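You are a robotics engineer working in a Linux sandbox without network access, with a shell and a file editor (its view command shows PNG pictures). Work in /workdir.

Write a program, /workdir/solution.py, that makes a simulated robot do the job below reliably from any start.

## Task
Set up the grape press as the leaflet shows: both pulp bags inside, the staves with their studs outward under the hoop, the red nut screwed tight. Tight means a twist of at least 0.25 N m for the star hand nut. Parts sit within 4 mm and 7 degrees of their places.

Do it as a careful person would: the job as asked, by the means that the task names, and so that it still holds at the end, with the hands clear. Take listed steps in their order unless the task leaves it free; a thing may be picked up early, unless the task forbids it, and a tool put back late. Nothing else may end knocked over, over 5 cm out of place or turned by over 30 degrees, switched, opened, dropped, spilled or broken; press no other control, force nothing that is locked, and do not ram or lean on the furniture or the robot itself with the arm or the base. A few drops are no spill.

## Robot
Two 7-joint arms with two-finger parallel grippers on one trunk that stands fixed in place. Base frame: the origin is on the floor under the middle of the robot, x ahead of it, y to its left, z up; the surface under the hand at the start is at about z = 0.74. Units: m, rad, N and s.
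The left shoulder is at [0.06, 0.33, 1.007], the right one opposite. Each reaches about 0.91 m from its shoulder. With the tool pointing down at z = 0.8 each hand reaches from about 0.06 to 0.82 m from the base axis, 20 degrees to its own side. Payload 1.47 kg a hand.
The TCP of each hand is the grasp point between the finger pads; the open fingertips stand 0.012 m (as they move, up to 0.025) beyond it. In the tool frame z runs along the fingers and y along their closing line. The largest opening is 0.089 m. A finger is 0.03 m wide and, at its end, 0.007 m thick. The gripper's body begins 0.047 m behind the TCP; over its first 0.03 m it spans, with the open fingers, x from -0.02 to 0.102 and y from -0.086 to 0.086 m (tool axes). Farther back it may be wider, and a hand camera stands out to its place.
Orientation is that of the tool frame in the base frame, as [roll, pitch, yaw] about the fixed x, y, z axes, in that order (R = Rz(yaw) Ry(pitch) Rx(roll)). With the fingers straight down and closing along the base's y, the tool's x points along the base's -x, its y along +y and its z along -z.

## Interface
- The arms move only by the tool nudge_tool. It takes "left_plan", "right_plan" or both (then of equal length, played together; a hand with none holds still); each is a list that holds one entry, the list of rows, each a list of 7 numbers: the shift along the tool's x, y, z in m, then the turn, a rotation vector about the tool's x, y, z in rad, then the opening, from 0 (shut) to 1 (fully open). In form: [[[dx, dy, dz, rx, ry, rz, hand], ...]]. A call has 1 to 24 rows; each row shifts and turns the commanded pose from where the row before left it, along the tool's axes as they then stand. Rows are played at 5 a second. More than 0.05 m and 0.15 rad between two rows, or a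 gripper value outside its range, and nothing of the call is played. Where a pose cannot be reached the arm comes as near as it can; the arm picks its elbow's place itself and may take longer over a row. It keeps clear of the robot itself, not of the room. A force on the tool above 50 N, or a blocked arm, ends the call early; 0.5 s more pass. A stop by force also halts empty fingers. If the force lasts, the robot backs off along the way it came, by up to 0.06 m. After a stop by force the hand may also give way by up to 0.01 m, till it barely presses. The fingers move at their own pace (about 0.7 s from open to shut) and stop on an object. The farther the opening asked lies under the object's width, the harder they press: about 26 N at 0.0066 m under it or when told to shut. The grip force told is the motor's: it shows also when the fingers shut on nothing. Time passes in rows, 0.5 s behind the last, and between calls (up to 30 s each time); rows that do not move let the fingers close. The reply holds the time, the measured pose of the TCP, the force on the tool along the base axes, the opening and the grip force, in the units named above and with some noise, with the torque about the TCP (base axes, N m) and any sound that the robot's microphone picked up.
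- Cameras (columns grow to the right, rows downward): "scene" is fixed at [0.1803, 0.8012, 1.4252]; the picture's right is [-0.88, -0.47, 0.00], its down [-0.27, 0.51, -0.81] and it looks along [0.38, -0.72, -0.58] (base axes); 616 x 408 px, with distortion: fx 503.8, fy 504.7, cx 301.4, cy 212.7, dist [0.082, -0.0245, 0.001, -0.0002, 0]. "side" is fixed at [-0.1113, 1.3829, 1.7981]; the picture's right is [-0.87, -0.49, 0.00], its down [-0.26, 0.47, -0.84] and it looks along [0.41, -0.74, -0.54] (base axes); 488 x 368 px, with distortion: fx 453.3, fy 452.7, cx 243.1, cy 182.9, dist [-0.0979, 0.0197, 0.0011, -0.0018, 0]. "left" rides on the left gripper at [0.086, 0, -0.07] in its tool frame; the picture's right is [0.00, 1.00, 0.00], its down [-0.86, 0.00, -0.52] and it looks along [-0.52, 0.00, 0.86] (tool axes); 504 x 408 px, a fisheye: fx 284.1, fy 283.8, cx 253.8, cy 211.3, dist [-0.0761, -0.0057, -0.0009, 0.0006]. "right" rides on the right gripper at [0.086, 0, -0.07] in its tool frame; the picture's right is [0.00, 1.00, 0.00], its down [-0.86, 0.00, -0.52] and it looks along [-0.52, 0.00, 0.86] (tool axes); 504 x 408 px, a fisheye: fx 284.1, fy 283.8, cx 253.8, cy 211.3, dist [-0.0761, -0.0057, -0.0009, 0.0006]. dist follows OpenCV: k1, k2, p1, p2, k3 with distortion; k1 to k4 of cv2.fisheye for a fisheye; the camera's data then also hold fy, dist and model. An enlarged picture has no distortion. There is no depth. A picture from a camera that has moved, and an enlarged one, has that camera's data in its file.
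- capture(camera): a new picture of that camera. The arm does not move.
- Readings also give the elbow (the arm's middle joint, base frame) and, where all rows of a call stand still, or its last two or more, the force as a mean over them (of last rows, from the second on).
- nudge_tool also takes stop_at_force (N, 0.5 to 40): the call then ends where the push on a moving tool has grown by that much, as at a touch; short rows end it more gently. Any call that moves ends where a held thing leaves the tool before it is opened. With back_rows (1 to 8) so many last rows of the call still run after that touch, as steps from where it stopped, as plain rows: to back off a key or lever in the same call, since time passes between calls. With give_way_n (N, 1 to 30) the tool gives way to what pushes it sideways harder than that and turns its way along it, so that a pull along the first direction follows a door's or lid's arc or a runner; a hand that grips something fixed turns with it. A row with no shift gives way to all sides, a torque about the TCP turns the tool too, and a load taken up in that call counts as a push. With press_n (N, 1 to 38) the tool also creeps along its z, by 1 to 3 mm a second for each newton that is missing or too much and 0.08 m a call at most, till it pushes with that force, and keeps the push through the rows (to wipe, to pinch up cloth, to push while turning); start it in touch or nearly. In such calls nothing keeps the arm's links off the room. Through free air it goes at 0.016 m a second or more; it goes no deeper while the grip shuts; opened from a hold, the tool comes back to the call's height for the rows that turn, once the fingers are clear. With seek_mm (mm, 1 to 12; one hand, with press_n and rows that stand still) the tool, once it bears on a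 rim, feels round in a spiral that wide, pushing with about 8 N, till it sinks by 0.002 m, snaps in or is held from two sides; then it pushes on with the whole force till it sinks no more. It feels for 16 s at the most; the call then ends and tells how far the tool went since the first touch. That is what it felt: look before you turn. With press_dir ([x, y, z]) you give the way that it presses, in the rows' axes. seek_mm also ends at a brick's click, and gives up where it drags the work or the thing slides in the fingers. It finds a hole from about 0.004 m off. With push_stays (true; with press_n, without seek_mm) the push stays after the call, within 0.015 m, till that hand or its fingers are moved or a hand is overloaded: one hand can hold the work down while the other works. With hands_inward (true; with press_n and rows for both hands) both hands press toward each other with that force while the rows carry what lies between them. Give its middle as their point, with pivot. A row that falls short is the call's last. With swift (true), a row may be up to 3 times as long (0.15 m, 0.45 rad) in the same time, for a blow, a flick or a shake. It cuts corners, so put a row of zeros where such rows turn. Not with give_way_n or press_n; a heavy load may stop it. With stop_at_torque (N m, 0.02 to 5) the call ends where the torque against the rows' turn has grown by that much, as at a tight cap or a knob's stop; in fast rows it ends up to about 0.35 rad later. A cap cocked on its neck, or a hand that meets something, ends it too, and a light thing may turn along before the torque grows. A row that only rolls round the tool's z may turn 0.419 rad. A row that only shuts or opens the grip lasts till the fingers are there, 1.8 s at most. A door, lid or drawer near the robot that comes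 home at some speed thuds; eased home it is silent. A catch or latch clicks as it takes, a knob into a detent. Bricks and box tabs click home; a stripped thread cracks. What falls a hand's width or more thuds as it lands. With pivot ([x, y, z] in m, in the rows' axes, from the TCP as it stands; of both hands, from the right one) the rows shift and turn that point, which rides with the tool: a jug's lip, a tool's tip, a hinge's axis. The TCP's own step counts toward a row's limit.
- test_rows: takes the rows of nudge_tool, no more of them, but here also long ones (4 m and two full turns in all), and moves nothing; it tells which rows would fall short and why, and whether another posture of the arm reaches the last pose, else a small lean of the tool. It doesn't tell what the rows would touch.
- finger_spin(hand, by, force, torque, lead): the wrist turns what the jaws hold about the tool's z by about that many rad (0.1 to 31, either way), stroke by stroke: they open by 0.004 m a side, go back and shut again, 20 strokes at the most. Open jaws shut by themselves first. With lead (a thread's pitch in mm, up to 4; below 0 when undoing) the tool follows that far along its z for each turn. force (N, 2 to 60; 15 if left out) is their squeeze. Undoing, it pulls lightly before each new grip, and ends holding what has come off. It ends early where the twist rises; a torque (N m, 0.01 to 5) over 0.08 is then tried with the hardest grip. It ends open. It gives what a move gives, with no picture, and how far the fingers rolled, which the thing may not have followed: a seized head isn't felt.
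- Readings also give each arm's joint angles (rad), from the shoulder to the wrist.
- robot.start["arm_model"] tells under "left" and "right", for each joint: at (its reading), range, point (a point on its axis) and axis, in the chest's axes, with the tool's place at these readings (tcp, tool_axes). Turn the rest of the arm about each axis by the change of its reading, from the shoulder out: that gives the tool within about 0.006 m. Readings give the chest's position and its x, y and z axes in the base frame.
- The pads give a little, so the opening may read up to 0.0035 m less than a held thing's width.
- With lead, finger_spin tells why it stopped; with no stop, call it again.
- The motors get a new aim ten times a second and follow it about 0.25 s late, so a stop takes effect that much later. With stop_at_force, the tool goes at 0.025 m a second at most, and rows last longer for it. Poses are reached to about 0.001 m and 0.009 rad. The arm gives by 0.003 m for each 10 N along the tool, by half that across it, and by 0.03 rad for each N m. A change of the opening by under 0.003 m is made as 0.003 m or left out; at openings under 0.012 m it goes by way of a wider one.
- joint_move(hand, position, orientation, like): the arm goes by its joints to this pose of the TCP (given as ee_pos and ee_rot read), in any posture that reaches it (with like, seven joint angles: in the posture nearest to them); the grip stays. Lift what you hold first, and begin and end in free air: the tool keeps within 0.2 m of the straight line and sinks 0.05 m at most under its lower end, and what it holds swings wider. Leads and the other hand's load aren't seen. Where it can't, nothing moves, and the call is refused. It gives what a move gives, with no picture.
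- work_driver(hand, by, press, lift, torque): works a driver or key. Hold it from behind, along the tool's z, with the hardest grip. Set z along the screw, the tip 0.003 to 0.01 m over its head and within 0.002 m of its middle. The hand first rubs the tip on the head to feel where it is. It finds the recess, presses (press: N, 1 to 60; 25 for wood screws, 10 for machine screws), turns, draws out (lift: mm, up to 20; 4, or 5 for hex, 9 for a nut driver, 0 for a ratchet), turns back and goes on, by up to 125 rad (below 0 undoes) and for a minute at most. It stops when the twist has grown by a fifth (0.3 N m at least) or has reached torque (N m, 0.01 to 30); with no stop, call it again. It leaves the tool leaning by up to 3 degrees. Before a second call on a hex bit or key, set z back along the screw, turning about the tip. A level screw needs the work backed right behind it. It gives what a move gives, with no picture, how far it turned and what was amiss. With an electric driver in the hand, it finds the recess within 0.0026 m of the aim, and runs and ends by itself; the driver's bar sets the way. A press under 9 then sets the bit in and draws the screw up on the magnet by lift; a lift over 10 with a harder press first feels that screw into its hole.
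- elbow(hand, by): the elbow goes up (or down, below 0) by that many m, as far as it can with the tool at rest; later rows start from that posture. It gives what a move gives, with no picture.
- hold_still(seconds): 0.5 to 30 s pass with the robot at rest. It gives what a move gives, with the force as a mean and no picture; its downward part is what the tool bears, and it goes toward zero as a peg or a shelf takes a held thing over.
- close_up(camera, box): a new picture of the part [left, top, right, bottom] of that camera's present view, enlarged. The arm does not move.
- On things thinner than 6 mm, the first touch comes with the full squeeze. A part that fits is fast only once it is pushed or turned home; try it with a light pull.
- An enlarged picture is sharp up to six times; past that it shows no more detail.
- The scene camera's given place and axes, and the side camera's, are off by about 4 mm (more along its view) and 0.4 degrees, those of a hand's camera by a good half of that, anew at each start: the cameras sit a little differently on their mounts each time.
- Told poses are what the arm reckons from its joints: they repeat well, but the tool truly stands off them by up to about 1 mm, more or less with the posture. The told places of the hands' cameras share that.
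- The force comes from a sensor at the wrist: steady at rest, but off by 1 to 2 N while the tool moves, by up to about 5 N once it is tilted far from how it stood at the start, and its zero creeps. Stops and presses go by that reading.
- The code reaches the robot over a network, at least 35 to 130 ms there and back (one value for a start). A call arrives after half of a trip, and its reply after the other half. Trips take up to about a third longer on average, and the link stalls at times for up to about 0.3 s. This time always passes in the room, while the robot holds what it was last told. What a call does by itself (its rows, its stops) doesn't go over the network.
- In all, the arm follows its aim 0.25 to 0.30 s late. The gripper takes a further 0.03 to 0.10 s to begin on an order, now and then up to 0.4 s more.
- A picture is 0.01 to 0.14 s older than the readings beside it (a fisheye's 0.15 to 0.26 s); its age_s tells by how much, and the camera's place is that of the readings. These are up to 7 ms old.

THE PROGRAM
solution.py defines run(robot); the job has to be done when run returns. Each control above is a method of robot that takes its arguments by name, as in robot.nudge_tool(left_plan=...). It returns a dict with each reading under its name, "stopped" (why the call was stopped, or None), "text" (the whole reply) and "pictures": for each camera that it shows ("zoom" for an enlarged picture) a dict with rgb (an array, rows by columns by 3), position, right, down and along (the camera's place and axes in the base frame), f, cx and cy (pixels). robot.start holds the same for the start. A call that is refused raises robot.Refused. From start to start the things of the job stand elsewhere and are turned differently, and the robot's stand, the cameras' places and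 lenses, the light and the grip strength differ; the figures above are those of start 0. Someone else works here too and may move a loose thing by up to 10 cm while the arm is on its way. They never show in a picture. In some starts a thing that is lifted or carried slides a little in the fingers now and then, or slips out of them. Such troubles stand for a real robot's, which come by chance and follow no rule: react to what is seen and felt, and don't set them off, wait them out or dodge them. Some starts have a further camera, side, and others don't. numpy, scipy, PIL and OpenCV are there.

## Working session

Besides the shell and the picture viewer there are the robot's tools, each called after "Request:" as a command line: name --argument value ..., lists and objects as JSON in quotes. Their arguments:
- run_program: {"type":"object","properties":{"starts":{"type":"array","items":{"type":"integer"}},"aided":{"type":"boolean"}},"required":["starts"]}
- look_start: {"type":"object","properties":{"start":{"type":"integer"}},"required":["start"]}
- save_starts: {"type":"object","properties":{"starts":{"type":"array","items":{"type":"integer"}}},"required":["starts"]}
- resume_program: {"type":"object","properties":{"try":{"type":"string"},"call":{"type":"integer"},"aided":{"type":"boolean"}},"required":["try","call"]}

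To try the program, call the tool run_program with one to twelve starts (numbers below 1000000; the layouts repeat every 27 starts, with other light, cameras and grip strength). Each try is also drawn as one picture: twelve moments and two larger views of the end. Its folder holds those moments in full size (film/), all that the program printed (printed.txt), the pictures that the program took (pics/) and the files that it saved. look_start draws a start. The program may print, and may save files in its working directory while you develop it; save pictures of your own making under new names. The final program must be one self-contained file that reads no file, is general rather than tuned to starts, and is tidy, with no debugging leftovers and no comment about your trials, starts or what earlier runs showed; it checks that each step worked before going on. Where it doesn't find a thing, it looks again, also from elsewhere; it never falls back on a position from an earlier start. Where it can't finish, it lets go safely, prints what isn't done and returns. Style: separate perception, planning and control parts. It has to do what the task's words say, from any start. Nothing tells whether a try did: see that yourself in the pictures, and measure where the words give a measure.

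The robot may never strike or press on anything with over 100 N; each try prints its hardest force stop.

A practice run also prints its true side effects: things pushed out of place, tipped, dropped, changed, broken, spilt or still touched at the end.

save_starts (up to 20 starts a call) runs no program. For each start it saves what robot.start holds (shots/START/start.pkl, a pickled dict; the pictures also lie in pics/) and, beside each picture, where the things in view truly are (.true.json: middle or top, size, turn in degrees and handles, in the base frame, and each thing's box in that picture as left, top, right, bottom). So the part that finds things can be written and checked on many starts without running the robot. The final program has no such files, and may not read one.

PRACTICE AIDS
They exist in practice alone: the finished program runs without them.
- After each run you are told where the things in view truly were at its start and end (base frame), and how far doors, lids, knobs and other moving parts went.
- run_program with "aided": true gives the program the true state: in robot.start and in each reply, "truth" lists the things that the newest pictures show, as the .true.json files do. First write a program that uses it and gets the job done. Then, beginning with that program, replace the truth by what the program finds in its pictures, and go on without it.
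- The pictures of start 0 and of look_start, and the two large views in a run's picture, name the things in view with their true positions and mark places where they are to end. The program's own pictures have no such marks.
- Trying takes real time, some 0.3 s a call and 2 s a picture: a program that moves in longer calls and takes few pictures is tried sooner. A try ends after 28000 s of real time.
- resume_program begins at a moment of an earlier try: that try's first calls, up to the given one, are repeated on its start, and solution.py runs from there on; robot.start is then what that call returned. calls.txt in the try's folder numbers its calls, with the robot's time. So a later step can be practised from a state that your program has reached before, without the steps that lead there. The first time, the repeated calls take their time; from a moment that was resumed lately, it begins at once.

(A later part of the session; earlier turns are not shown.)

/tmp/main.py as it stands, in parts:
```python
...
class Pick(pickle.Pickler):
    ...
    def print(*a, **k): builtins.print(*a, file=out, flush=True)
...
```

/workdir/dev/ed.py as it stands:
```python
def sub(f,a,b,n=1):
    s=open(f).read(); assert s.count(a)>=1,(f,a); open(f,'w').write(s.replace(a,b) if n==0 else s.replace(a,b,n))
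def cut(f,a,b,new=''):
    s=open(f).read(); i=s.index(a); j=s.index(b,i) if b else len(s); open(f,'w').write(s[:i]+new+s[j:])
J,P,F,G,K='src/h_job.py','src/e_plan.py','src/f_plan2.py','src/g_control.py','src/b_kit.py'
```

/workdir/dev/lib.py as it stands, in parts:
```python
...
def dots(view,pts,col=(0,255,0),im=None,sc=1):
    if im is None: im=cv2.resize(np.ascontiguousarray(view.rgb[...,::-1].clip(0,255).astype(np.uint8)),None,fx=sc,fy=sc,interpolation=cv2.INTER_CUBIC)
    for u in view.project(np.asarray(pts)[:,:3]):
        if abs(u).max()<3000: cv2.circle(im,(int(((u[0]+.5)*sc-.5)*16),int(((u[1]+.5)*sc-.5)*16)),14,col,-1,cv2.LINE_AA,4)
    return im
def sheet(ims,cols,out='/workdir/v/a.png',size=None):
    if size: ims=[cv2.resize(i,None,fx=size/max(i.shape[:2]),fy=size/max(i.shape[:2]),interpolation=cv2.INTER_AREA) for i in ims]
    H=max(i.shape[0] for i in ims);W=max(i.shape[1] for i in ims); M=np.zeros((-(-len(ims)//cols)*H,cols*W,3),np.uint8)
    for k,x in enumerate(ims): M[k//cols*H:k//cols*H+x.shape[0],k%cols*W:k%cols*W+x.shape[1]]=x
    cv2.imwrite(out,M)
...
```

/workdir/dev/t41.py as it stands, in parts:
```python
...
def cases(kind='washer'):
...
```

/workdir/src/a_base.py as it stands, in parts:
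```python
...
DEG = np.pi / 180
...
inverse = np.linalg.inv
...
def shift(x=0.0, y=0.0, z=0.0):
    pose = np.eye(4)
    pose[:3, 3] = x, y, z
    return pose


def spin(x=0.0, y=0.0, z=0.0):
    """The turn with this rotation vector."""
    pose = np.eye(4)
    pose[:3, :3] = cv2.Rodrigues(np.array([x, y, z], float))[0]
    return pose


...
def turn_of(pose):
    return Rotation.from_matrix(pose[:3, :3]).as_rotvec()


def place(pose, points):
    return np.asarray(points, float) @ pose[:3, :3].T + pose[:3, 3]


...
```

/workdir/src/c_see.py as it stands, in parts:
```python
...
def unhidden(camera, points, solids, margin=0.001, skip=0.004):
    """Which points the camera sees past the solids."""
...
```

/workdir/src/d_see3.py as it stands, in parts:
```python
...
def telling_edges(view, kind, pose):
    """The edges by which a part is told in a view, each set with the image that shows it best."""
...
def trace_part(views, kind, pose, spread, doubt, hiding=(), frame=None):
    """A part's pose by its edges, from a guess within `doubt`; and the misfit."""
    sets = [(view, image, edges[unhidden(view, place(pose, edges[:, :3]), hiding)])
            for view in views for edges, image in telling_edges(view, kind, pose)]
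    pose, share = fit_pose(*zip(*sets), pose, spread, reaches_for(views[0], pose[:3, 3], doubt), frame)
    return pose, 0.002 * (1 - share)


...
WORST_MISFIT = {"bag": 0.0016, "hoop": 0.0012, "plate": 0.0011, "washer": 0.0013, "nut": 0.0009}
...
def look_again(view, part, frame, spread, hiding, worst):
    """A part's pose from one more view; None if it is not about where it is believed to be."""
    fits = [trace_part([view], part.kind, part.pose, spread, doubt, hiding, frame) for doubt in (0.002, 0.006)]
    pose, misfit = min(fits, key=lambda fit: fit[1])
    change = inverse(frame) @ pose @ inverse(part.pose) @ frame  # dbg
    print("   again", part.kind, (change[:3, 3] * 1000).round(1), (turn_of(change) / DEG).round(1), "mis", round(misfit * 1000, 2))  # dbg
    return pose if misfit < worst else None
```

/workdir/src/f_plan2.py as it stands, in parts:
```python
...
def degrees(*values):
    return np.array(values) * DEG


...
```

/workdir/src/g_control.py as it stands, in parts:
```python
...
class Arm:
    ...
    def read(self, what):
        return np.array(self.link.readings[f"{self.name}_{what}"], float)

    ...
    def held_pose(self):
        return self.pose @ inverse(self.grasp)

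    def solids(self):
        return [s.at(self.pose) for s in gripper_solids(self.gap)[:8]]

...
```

View /workdir/v/a.png

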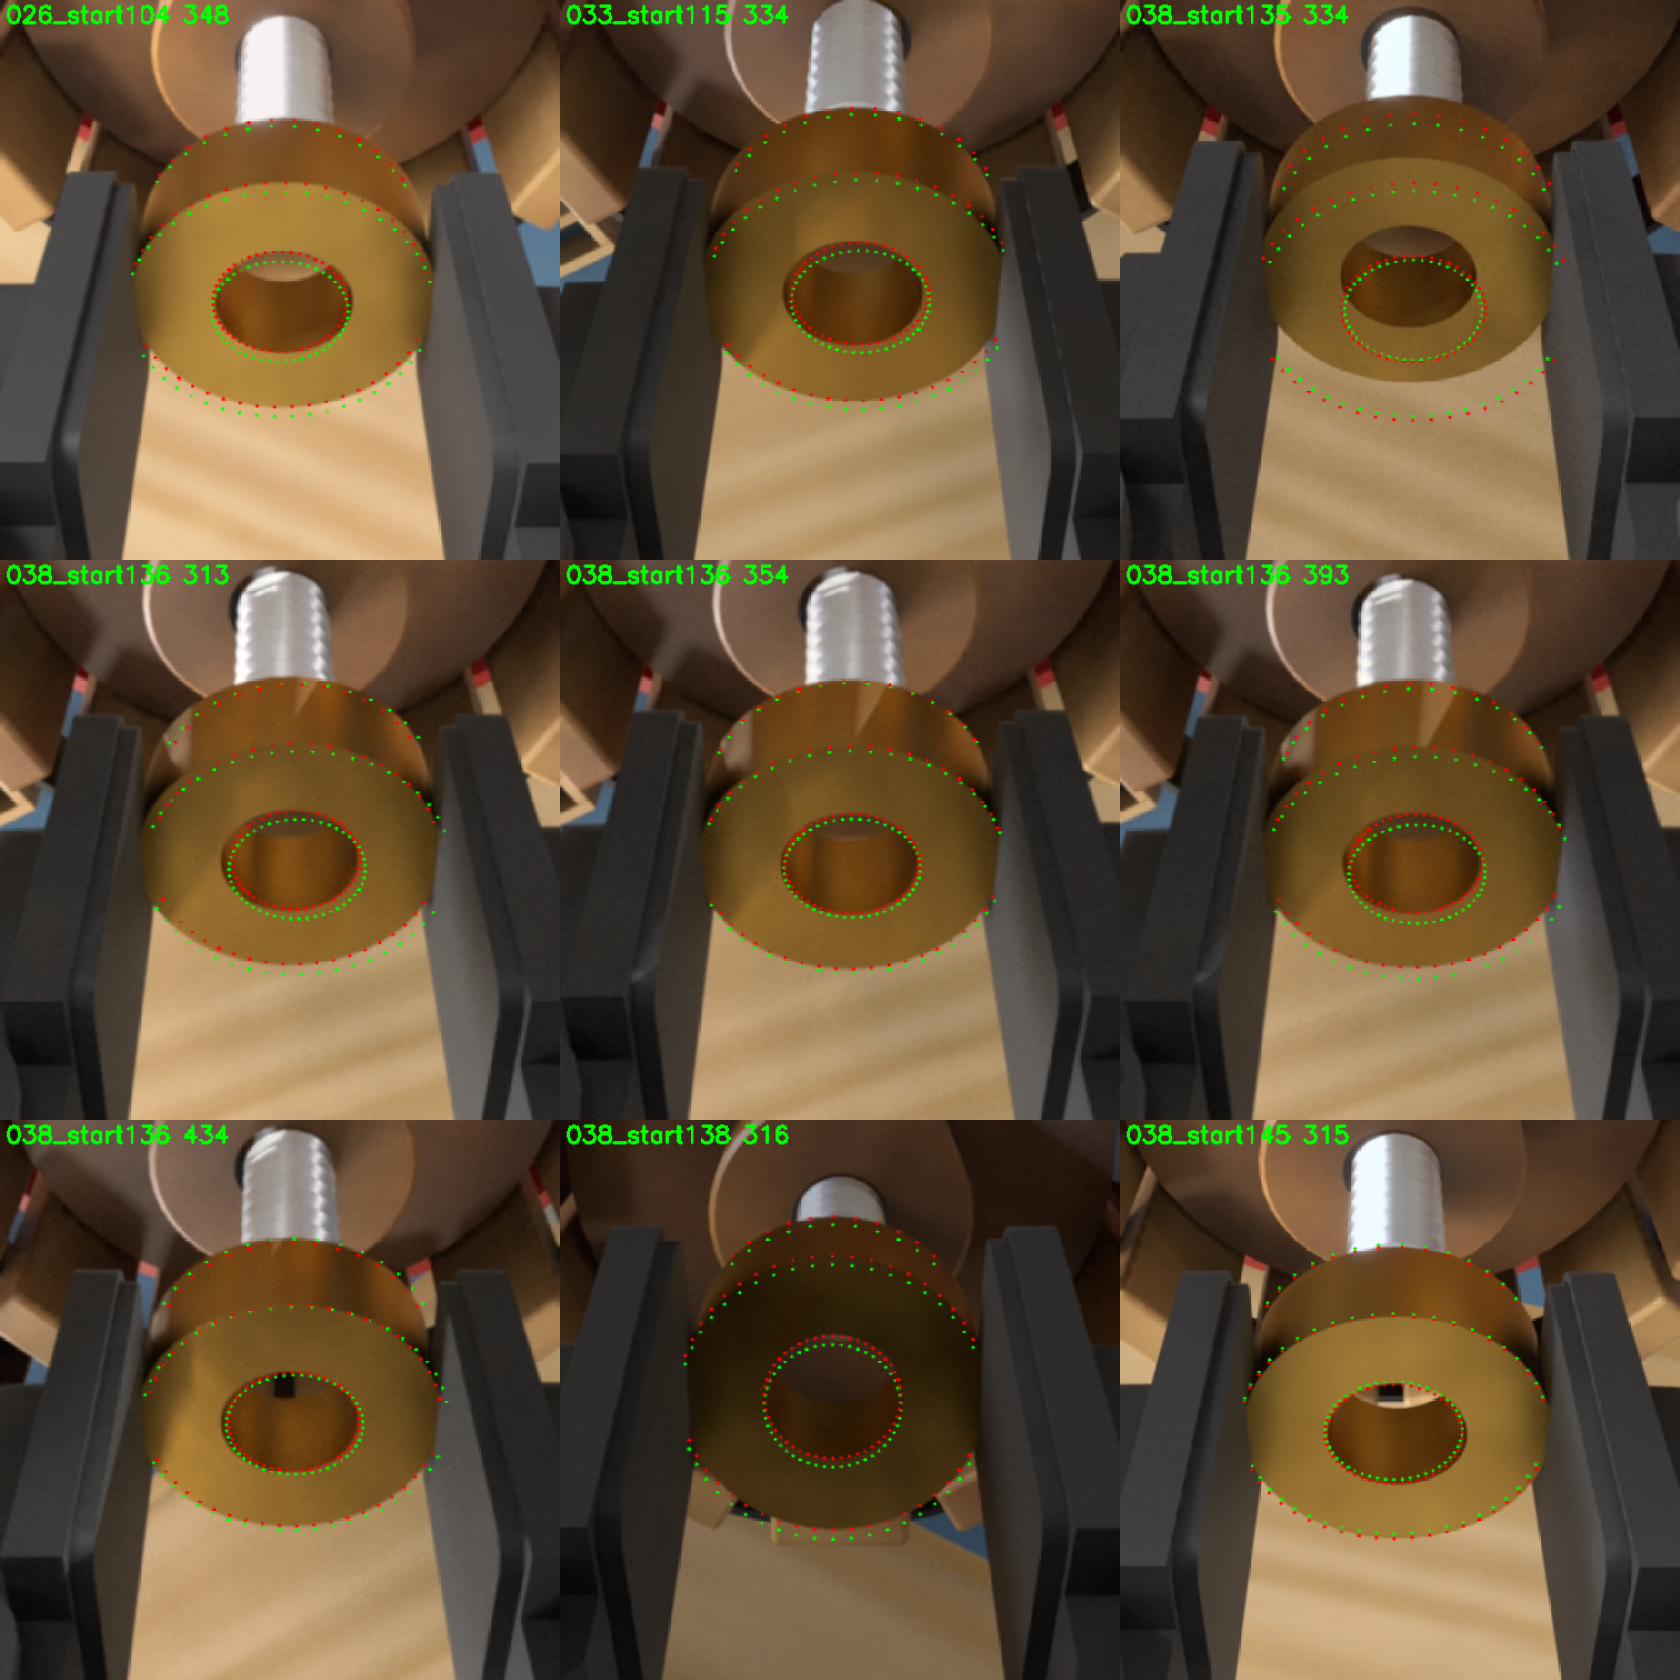

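```bash
cd /workdir && python3 - <<'E'
exec(open('dev/ed.py').read())
D='src/d_see3.py'
s=open(D).read()
s+='''

def see_in_hand(view, part, tool, hiding):
    """The pose of a part that may have slid or swung between the pads; None if the view doesn't tell."""
    pads, spread, fits = tool @ shift(z=0.015), [0.003, 0.001, 0.003, 0.01, 0.06, 0], []
    for swung, slid in itertools.product(degrees(0, 14, -14, 28, -28), (0, 0.003, -0.003, 0.006)):
        start = pads @ shift(z=slid) @ spin(y=swung) @ inverse(pads) @ part.pose
        fits.append(trace_part([view], part.kind, start, spread, 0.0025, hiding, pads))
        if fits[-1][1] < 0.5 * WORST_MISFIT[part.kind]:
            break
    best, _ = min(fits, key=lambda fit: fit[1])
    pose, misfit = trace_part([view], part.kind, best, spread, 0.001, hiding, pads)
    change = inverse(pads) @ pose @ inverse(part.pose) @ pads  # dbg
    print("   in hand", part.kind, (change[:3, 3] * 1000).round(1), (turn_of(change) / DEG).round(1), "mis", round(misfit * 1000, 2), len(fits))  # dbg
    return pose if misfit < 0.8 * WORST_MISFIT[part.kind] else None
'''
open(D,'w').write(s)
E
tail -c 1500 src/d_see3.py | head -5; cat > dev/t42.py <<'E'
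__name__='x'; exec(open('/workdir/dev/t41.py').read())
import time
kind=sys.argv[1]; ims=[]
for run,k,J,arm,view in cases(kind):
    part=arm.held; part.pose=arm.held_pose()
    hiding=arm.solids()+J.solids(part,"table","board","pan")
    builtins.print(run,k,end=' ')
    old=look_again(view,part,arm.pose,[0.003,0,0.003,0,0.04,0],hiding,1)
    t=time.time(); pose=see_in_hand(view,part,arm.pose,hiding)
    if pose is None: pose=part.pose
    e=np.vstack([x[0] for x in telling_edges(view,kind,pose)]); e=e[unhidden(view,place(pose,e[:,:3]),hiding)]
    im=dots(view,place(pose,e[:,:3]),(0,0,255))
    cv2.putText(im,run+' %d'%k,(5,20),0,0.7,(0,255,0),2); ims.append(im)
sheet(ims[-12:],4,size=400)
E
python3 dev/t42.py washer
```

```text
se from one more view; None if it is not about where it is believed to be."""
    fits = [trace_part([view], part.kind, part.pose, spread, doubt, hiding, frame) for doubt in (0.002, 0.006)]
    pose, misfit = min(fits, key=lambda fit: fit[1])
    change = inverse(frame) @ pose @ inverse(part.pose) @ frame  # dbg
    print("   again", part.kind, (change[:3, 3] * 1000).round(1), (turn_of(change) / DEG).round(1), "mis", round(misfit * 1000, 2))  # dbg
026_start100 310    again washer [ 0.5 -0.   0.2] [ 0.  -0.3  0. ] mis 0.74
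   in hand washer [ 0.5 -0.2  0.1] [-0.   0.1 -0. ] mis 0.43 1
026_start104 348    again washer [-0.5  0.   2.2] [-0.  -0.6  0. ] mis 1.18
   in hand washer [0.4 0.4 1. ] [ 0. -0.  0.] mis 0.0 1
033_start115 334    again washer [ 0.  -0.   1.3] [ 0. -0. -0.] mis 1.55
   in hand washer [ 0.4 -0.8  0.9] [-0.  -0.1  0. ] mis 0.02 1
033_start125 320    again washer [ 0.1 -0.   0.6] [ 0.  -0.3  0. ] mis 0.78
   in hand washer [-0.  -0.2  0.6] [ 0.1 -0.2 -0. ] mis 0.45 1
033_start83 341    again washer [-0.7  0.   0.1] [-0.   0.1 -0. ] mis 0.97
   in hand washer [-0.3  0.3 -0.3] [0.4 0.3 0. ] mis 0.67 1
033_start89 371    again washer [0.2 0.  0.4] [-0.  -0.3 -0. ] mis 0.75
   in hand washer [0.4 0.2 0. ] [0.  0.1 0. ] mis 0.33 1
033_start93 382    again washer [-0.3 -0.   1.6] [ 0.  -0.9  0. ] mis 0.95
   in hand washer [ 0.9 -0.4 -0. ] [0.2 0.2 0. ] mis 0.15 1
038_start135 334    again washer [ 4.   0.  -3.7] [-0.  -0.5 -0. ] mis 1.36
   in hand washer [ 1.  -0.6  4.2] [-0.1 -0.2  0. ] mis 0.06 2
038_start136 313    again washer [-3.5 -0.   5.8] [ 0.  -2.5  0. ] mis 1.21
   in hand washer [ 0.3 -0.9  1.1] [-0.   0.1 -0. ] mis 0.07 1
038_start136 354    again washer [-0.5 -0.   1.5] [ 0.  -0.9  0. ] mis 0.75
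   in hand washer [ 0.  -0.3  0.6] [ 0.  -0.4 -0. ] mis 0.02 1
038_start136 393    again washer [-1.5 -0.   3.5] [ 0.  -1.2 -0. ] mis 1.15
   in hand washer [ 0.6 -0.6  1.1] [-0.6  0.  -0. ] mis 0.07 1
038_start136 434    again washer [-2.7 -0.   3.6] [ 0.  -1.6  0. ] mis 1.07
   in hand washer [-0.5 -0.6  0.9] [ 0.  -0.2 -0. ] mis 0.09 1
038_start136 477    again washer [-2. -0.  4.] [ 0.  -1.6  0. ] mis 1.03
   in hand washer [ 0.2 -0.6  1.3] [-0.2 -0.1  0. ] mis 0.13 1
038_start136 519    again washer [-1.7 -0.   2.2] [ 0.  -0.6 -0. ] mis 0.88
   in hand washer [-1.1 -0.3  1.3] [0. 0. 0.] mis 0.1 1
038_start138 316    again washer [0.6 0.  0.6] [-0.   0.3 -0. ] mis 0.71
   in hand washer [0.8 0.2 0.4] [-0.1  0.7 -0. ] mis 0.47 1
038_start145 315    again washer [ 0.2  0.  -0.5] [-0.  -0.5 -0. ] mis 1.17
   in hand washer [ 0.2  0.4 -0.8] [-0.5 -0.3  0. ] mis 0.15 1
038_start151 318    again washer [ 0.4 -0.   0.6] [ 0.  -0.6  0. ] mis 1.04
   in hand washer [ 0.6 -0.3  0.1] [ 0.1 -0.2 -0. ] mis 0.38 1
038_start155 369    again washer [1.2 0.  0.7] [-0.  -2.2 -0. ] mis 0.5
   in hand washer [0.6 0.  0.8] [-0.1 -2.3  0. ] mis 0.53 1
```

```bash
cd /workdir && (python3 dev/t42.py nut; python3 dev/t42.py plate) | paste - - | sed 's/  */ /g' | cut -c1-170; grep -n "HOLE_RADIUS\b.*=\|SPINDLE_RADIUS\|\"spindle\"" src/b_kit.py
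```

```text
026_start100 332 again nut [-1.5 -0. 4.2] [ 0. -0.2 0. ] mis 0.68	 in hand nut [-0.1 -0.4 2.8] [-0.2 0.9 -0. ] mis 0.6 20
026_start104 396 again nut [ 0.3 -0. 1.2] [ 0. -0.1 0. ] mis 1.1	 in hand nut [-0.8 -0.4 2.2] [-0.6 -1.2 0. ] mis 0.72 20
033_start115 379 again nut [-3.8 -0. 4.3] [ 0. -0.2 0. ] mis 1.64	 in hand nut [ 0.3 -1.6 0.7] [ 0.4 -1.6 -0. ] mis 0.76 20
033_start125 356 again nut [-3.7 0. 4.3] [-0. 0.7 -0. ] mis 1.52	 in hand nut [-0.4 -2.2 1.6] [-0.2 -2.4 -0. ] mis 1.13 20
033_start83 377 again nut [-3.2 -0. 2.6] [0. 0.4 0. ] mis 1.47	 in hand nut [-1.6 -1.8 1.9] [-0.2 -2.5 0. ] mis 1.06 20
033_start89 417 again nut [0. 0. 0.] [-0. 0. 0.] mis 2.0	 in hand nut [0. 0. 0.] [-0. 0. 0.] mis 2.0 20
033_start93 418 again nut [-1.3 -0. 3.1] [ 0. -0.7 -0. ] mis 0.85	 in hand nut [ 0. -0.5 1.6] [-0.1 0.5 -0. ] mis 0.46 2
038_start135 369 again nut [-3.5 -0. 6.2] [ 0. -2.6 -0. ] mis 1.49	 in hand nut [-0.9 -2.4 3.2] [-1.1 -2. 0. ] mis 0.7 20
038_start136 537 again nut [ 0.5 -0. 0.7] [ 0. 0.2 -0. ] mis 0.58	 in hand nut [ 0.6 -0. 0.7] [ 0.1 0.3 -0. ] mis 0.58 20
038_start138 353 again nut [-1.5 0. 3.7] [-0. -1.5 0. ] mis 1.07	 in hand nut [-0.2 0.7 2. ] [ 0.1 0. -0. ] mis 0.51 20
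038_start145 350 again nut [0.3 0. 1.1] [-0. -0.3 0. ] mis 0.7	 in hand nut [0.6 0.1 0.9] [-0.1 -0.1 0. ] mis 0.42 1
038_start151 353 again nut [-0.2 -0. 1. ] [ 0. -0.5 0. ] mis 0.66	 in hand nut [ 1.2 -0.3 -0.2] [0.1 0.1 0. ] mis 0.58 20
038_start155 405 again nut [-0.7 -0. 1.9] [ 0. -1.2 0. ] mis 0.71	 in hand nut [ 0.4 -0.5 0.6] [-0.2 -0.1 0. ] mis 0.52 20
026_start100 287 again plate [-0.1 -0. 0.4] [ 0. -0.1 -0. ] mis 0.31	 in hand plate [-0.2 -0.2 0.6] [0. 0.1 0. ] mis 0.18 1
026_start104 312 again plate [-0.2 -0. 0.9] [-0. 0.1 -0. ] mis 0.41	 in hand plate [-0.2 -0. 0.9] [-0.1 0.1 -0. ] mis 0.39 1
033_start115 298 again plate [ 0.6 -0. -1.3] [ 0. -0.9 0. ] mis 1.2	 in hand plate [-0.6 -0.8 -0.3] [ 0.1 -0.1 0. ] mis 0.29 1
033_start125 297 again plate [ 0.1 -0. -0.4] [0. 0.2 0. ] mis 1.13	 in hand plate [-0.5 -0.5 0.2] [-0. 0.1 -0. ] mis 0.53 1
033_start83 321 again plate [-0.6 0. 0.8] [-0. 0.3 -0. ] mis 0.99	 in hand plate [-2.6 0.6 4.2] [-0.1 5. -0. ] mis 0.55 1
033_start89 350 again plate [0.2 0. 1.6] [-0. 0.1 -0. ] mis 0.39	 in hand plate [0.3 0.1 1.6] [ 0.1 0. -0. ] mis 0.39 1
033_start93 361 again plate [ 0.7 -0. -0.8] [ 0. -0.7 0. ] mis 0.87	 in hand plate [ 0.1 -0.4 -0.3] [ 0. -0.4 -0. ] mis 0.4 1
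038_start135 314 again plate [ 0.1 -0. -0. ] [ 0. -1.2 0. ] mis 0.94	 in hand plate [-0.5 -0.6 0.5] [ 0.1 -0.7 0. ] mis 0.16 1
038_start136 276 again plate [0.4 0. 0.7] [-0. -0.3 -0. ] mis 0.14	 in hand plate [0.4 0. 0.7] [-0.1 -0.2 0. ] mis 0.14 1
038_start138 295 again plate [ 0.4 -0. 0.5] [ 0. -0.5 0. ] mis 0.05	 in hand plate [ 0.2 -0.1 0.6] [ 0. -0.5 -0. ] mis 0.05 1
038_start145 279 again plate [ 0.1 0. -0.3] [-0. -0.6 -0. ] mis 0.44	 in hand plate [-0.4 0.2 -0.1] [-0.3 -0.4 0. ] mis 0.23 1
038_start151 296 again plate [ 0.7 -0. -0.6] [0. 0.2 0. ] mis 0.43	 in hand plate [ 0.5 -0.3 -0.3] [0.1 0.1 0. ] mis 0.31 1
038_start155 349 again plate [ 1.1 -0. -2.2] [ 0. -1.2 0. ] mis 1.1	 in hand plate [ 0.4 -0.7 -1.7] [-0.1 -0.9 0. ] mis 0.36 1
17:SPINDLE_RADIUS, SPINDLE_TOP = 0.006, 0.158
29:PLATE_RADIUS, PLATE_DISC, HUB_RADIUS, PLATE_HEIGHT, HOLE_RADIUS = 0.052, 0.012, 0.021, 0.047, 0.0076
138:    "spindle": [cylinder(SPINDLE_RADIUS, 0, SPINDLE_TOP)],
```

```bash
cd /workdir && python3 dev/t42.py hoop | paste - - | sed 's/  */ /g' | cut -c1-170; for k in plate nut hoop; do echo $k; for r in runs/0[23]*_start*; do [ -f $r/dbg.txt ] && awk -v k=$k '$0~"checkpoint fetched "k{p=1;next} p&&/lowered/{l=$0; sub(/.*lowered/,"",l); sub(/\].*/,"]",l); printf "%s", l; p=0}' $r/dbg.txt; done; echo; done
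```

```text
026_start100 265 again hoop [ 1.6 -0. -0.8] [ 0. -0.1 0. ] mis 0.55	 in hand hoop [ 1.3 -1.3 0.3] [ 0.1 -0.5 -0. ] mis 0.37 1
026_start104 290 again hoop [ 1.1 -0. -0.1] [ 0. -0.8 0. ] mis 0.47	 in hand hoop [ 0.7 -0.8 2. ] [ 0.6 -1.1 -0. ] mis 0.37 1
033_start115 277 again hoop [0.2 0. 3.9] [-0. -0.9 0. ] mis 0.64	 in hand hoop [-0.1 0.3 5. ] [-0.3 -1.1 0. ] mis 0.66 20
033_start125 276 again hoop [1.7 0. 0.6] [ 0. -1. -0.] mis 0.63	 in hand hoop [ 1.4 0.4 -0.3] [ 0.4 -0.9 -0. ] mis 0.63 20
033_start83 301 again hoop [-0.5 0. 3.8] [ 0. -0.4 -0. ] mis 0.57	 in hand hoop [-0.7 0.9 4.1] [ 0.4 -0.8 -0. ] mis 0.56 1
033_start89 330 again hoop [1.7 0. 0. ] [ 0. -0.2 -0. ] mis 0.85	 in hand hoop [ 1.6 0.5 -1.3] [ 0.7 -0.1 -0. ] mis 0.77 20
033_start93 342 again hoop [ 1.1 -0. -1.4] [ 0. -0.4 0. ] mis 0.5	 in hand hoop [ 0.8 -1.1 0.1] [ 0.2 -0.9 -0. ] mis 0.39 1
035_start101 744 again hoop [ 1.1 -0. 0.2] [ 0. -0.9 0. ] mis 0.53	 in hand hoop [ 0.7 -0.9 1.8] [ 0.4 -1.2 -0. ] mis 0.36 1
035_start104 1320 again hoop [ 2.3 -0. 1.1] [ 0. -0.8 0. ] mis 0.56	 in hand hoop [ 1.9 -0.9 2.9] [ 0.5 -1.2 -0. ] mis 0.45 1
038_start135 294 again hoop [1.8 0. 0.5] [ 0. -1. -0.] mis 0.53	 in hand hoop [1.5 0.4 0.2] [ 0.3 -1. -0. ] mis 0.5 1
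038_start136 258 again hoop [ 1.6 -0. -1.4] [ 0. -0.6 0. ] mis 0.5	 in hand hoop [ 1.1 -1.5 0.8] [ 0.4 -1.1 -0. ] mis 0.31 1
038_start138 276 again hoop [ 0.3 0. -1.2] [-0. -0.7 -0. ] mis 0.77	 in hand hoop [-0.3 1.2 1. ] [-0.4 -1.6 -0. ] mis 0.58 20
038_start145 259 again hoop [ 0.4 -0. 0.5] [-0. -0.6 0. ] mis 0.47	 in hand hoop [ 0.2 -0.6 0.5] [-0.3 -0.7 0. ] mis 0.4 1
038_start151 275 again hoop [0. 0. 0.] [ 0. -0.6 -0. ] mis 0.6	 in hand hoop [-0.3 0.5 0.4] [ 0. -0.8 0. ] mis 0.58 1
038_start155 329 again hoop [ 1.6 -0. 0.9] [-0. -1. 0.] mis 0.44	 in hand hoop [ 1.4 -0.9 1. ] [-0.2 -1.3 0. ] mis 0.38 1
plate
 [ 0.3 -0.3 -0.1] [-1.  -0.2 -0.8] [-0.4 -0.5 -1. ] [ 0.8  0.4 15.6] [-0.6 -0.5 -0.8] [-0.7 -0.7  0.3] [ 0.4 -0.4  0.5] [1.4 0.3 3.4] [ 0.8  0.4 -0.3] [ 0.5  0.2 -0.1] [ 0.3  0.6 -0.2] [ 0.4  0.8 32.1] [1.1 0.2 0.4]
nut
 [-0.3 -0.7 12.1] [-0.2 -1.3 11.2] [-0.4 -0.3 14.8] [-0.5 -1.5 13.2] [ 0.4 -1.3 11.5] [-1.  -0.4 12.4] [ 0.2  0.6 18.5] [ 0.7  0.4 10.5] [ 1.3  0.3 12. ] [-0.8 -0.1  9.5] [-0.8  0.   9.4] [-0.4 -0.3  8.8]
hoop
 [ 0.3  0.3 -1.9] [ 0.7 -0.3 -1.8] [-0.   0.7 -0.7] [-0.1  0.2 -1.2] [0.5 0.  0.3] [ 0.6 -0.4 -0.3] [ 0.2 -0.5  0.6] [0.2 0.4 0.5] [0.3 0.5 0.2] [-0.9 -0.4 -0.5] [0.3 0.1 0.5] [-0.6  1.2  0.5] [ 1.  -0.8 -0.2] [ 0.4  0.2 -0.5] [ 0.1 -0.1 -0.2]
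```

```bash
cd /workdir && sed -i 's/\[0.003, 0.001, 0.003, 0.01, 0.06, 0\], \[\]/[0.003, 0.001, 0.003, 0.01, 0.04, 0.1 * (part.kind == "nut")], []/' src/d_see3.py && python3 dev/t42.py plate | paste - - | sed 's/  */ /g' | grep "83\|151" | cut -c1-170; cp v/a.png v/b.png; python3 dev/t42.py nut | paste - - | sed 's/  */ /g' | cut -c1-170
```

```text
033_start83 321 again plate [-0.6 0. 0.8] [-0. 0.3 -0. ] mis 0.99	 in hand plate [-0.4 0.5 0.6] [ 0.3 -0.1 -0. ] mis 0.52 3
038_start151 296 again plate [ 0.7 -0. -0.6] [0. 0.2 0. ] mis 0.43	 in hand plate [ 0.5 -0.3 -0.3] [0.1 0.1 0. ] mis 0.31 1
026_start100 332 again nut [-1.5 -0. 4.2] [ 0. -0.2 0. ] mis 0.68	 in hand nut [-0.1 -0.4 2.8] [-0.2 0.9 0. ] mis 0.6 20
026_start104 396 again nut [ 0.3 -0. 1.2] [ 0. -0.1 0. ] mis 1.1	 in hand nut [ 0. -0.2 1.3] [-0. 0.3 1. ] mis 0.47 20
033_start115 379 again nut [-3.8 -0. 4.3] [ 0. -0.2 0. ] mis 1.64	 in hand nut [ 1.3 -1.7 -0.5] [-0.1 1. -1.4] mis 0.48 1
033_start125 356 again nut [-3.7 0. 4.3] [-0. 0.7 -0. ] mis 1.52	 in hand nut [ 0.3 -2. 0.6] [-0.3 0.7 -3.3] mis 0.33 20
033_start83 377 again nut [-3.2 -0. 2.6] [0. 0.4 0. ] mis 1.47	 in hand nut [-0.3 -1.5 0.4] [0.2 0.3 3.6] mis 0.4 20
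033_start89 417 again nut [0. 0. 0.] [-0. 0. 0.] mis 2.0	 in hand nut [0. 0. 0.] [-0. 0. 0.] mis 2.0 20
033_start93 418 again nut [-1.3 -0. 3.1] [ 0. -0.7 -0. ] mis 0.85	 in hand nut [ 0. -0.5 1.6] [-0. 0.5 0.1] mis 0.47 20
038_start135 369 again nut [-3.5 -0. 6.2] [ 0. -2.6 -0. ] mis 1.49	 in hand nut [ 0.7 -2. 1.6] [-0. -0. 2.1] mis 0.41 20
038_start136 537 again nut [ 0.5 -0. 0.7] [ 0. 0.2 -0. ] mis 0.58	 in hand nut [ 0.6 -0. 0.7] [ 0. 0.3 -0.1] mis 0.58 20
038_start138 353 again nut [-1.5 0. 3.7] [-0. -1.5 0. ] mis 1.07	 in hand nut [-0.2 0.7 2. ] [ 0.1 0. -0. ] mis 0.51 20
038_start145 350 again nut [0.3 0. 1.1] [-0. -0.3 0. ] mis 0.7	 in hand nut [0.6 0.2 0.9] [-0.1 -0.1 -0.2] mis 0.42 2
038_start151 353 again nut [-0.2 -0. 1. ] [ 0. -0.5 0. ] mis 0.66	 in hand nut [ 1.3 -0.3 -0.2] [-0.1 -0. -0.5] mis 0.6 20
038_start155 405 again nut [-0.7 -0. 1.9] [ 0. -1.2 0. ] mis 0.71	 in hand nut [ 0.3 -0.5 0.7] [-0.1 -0.2 0.1] mis 0.52 20
```

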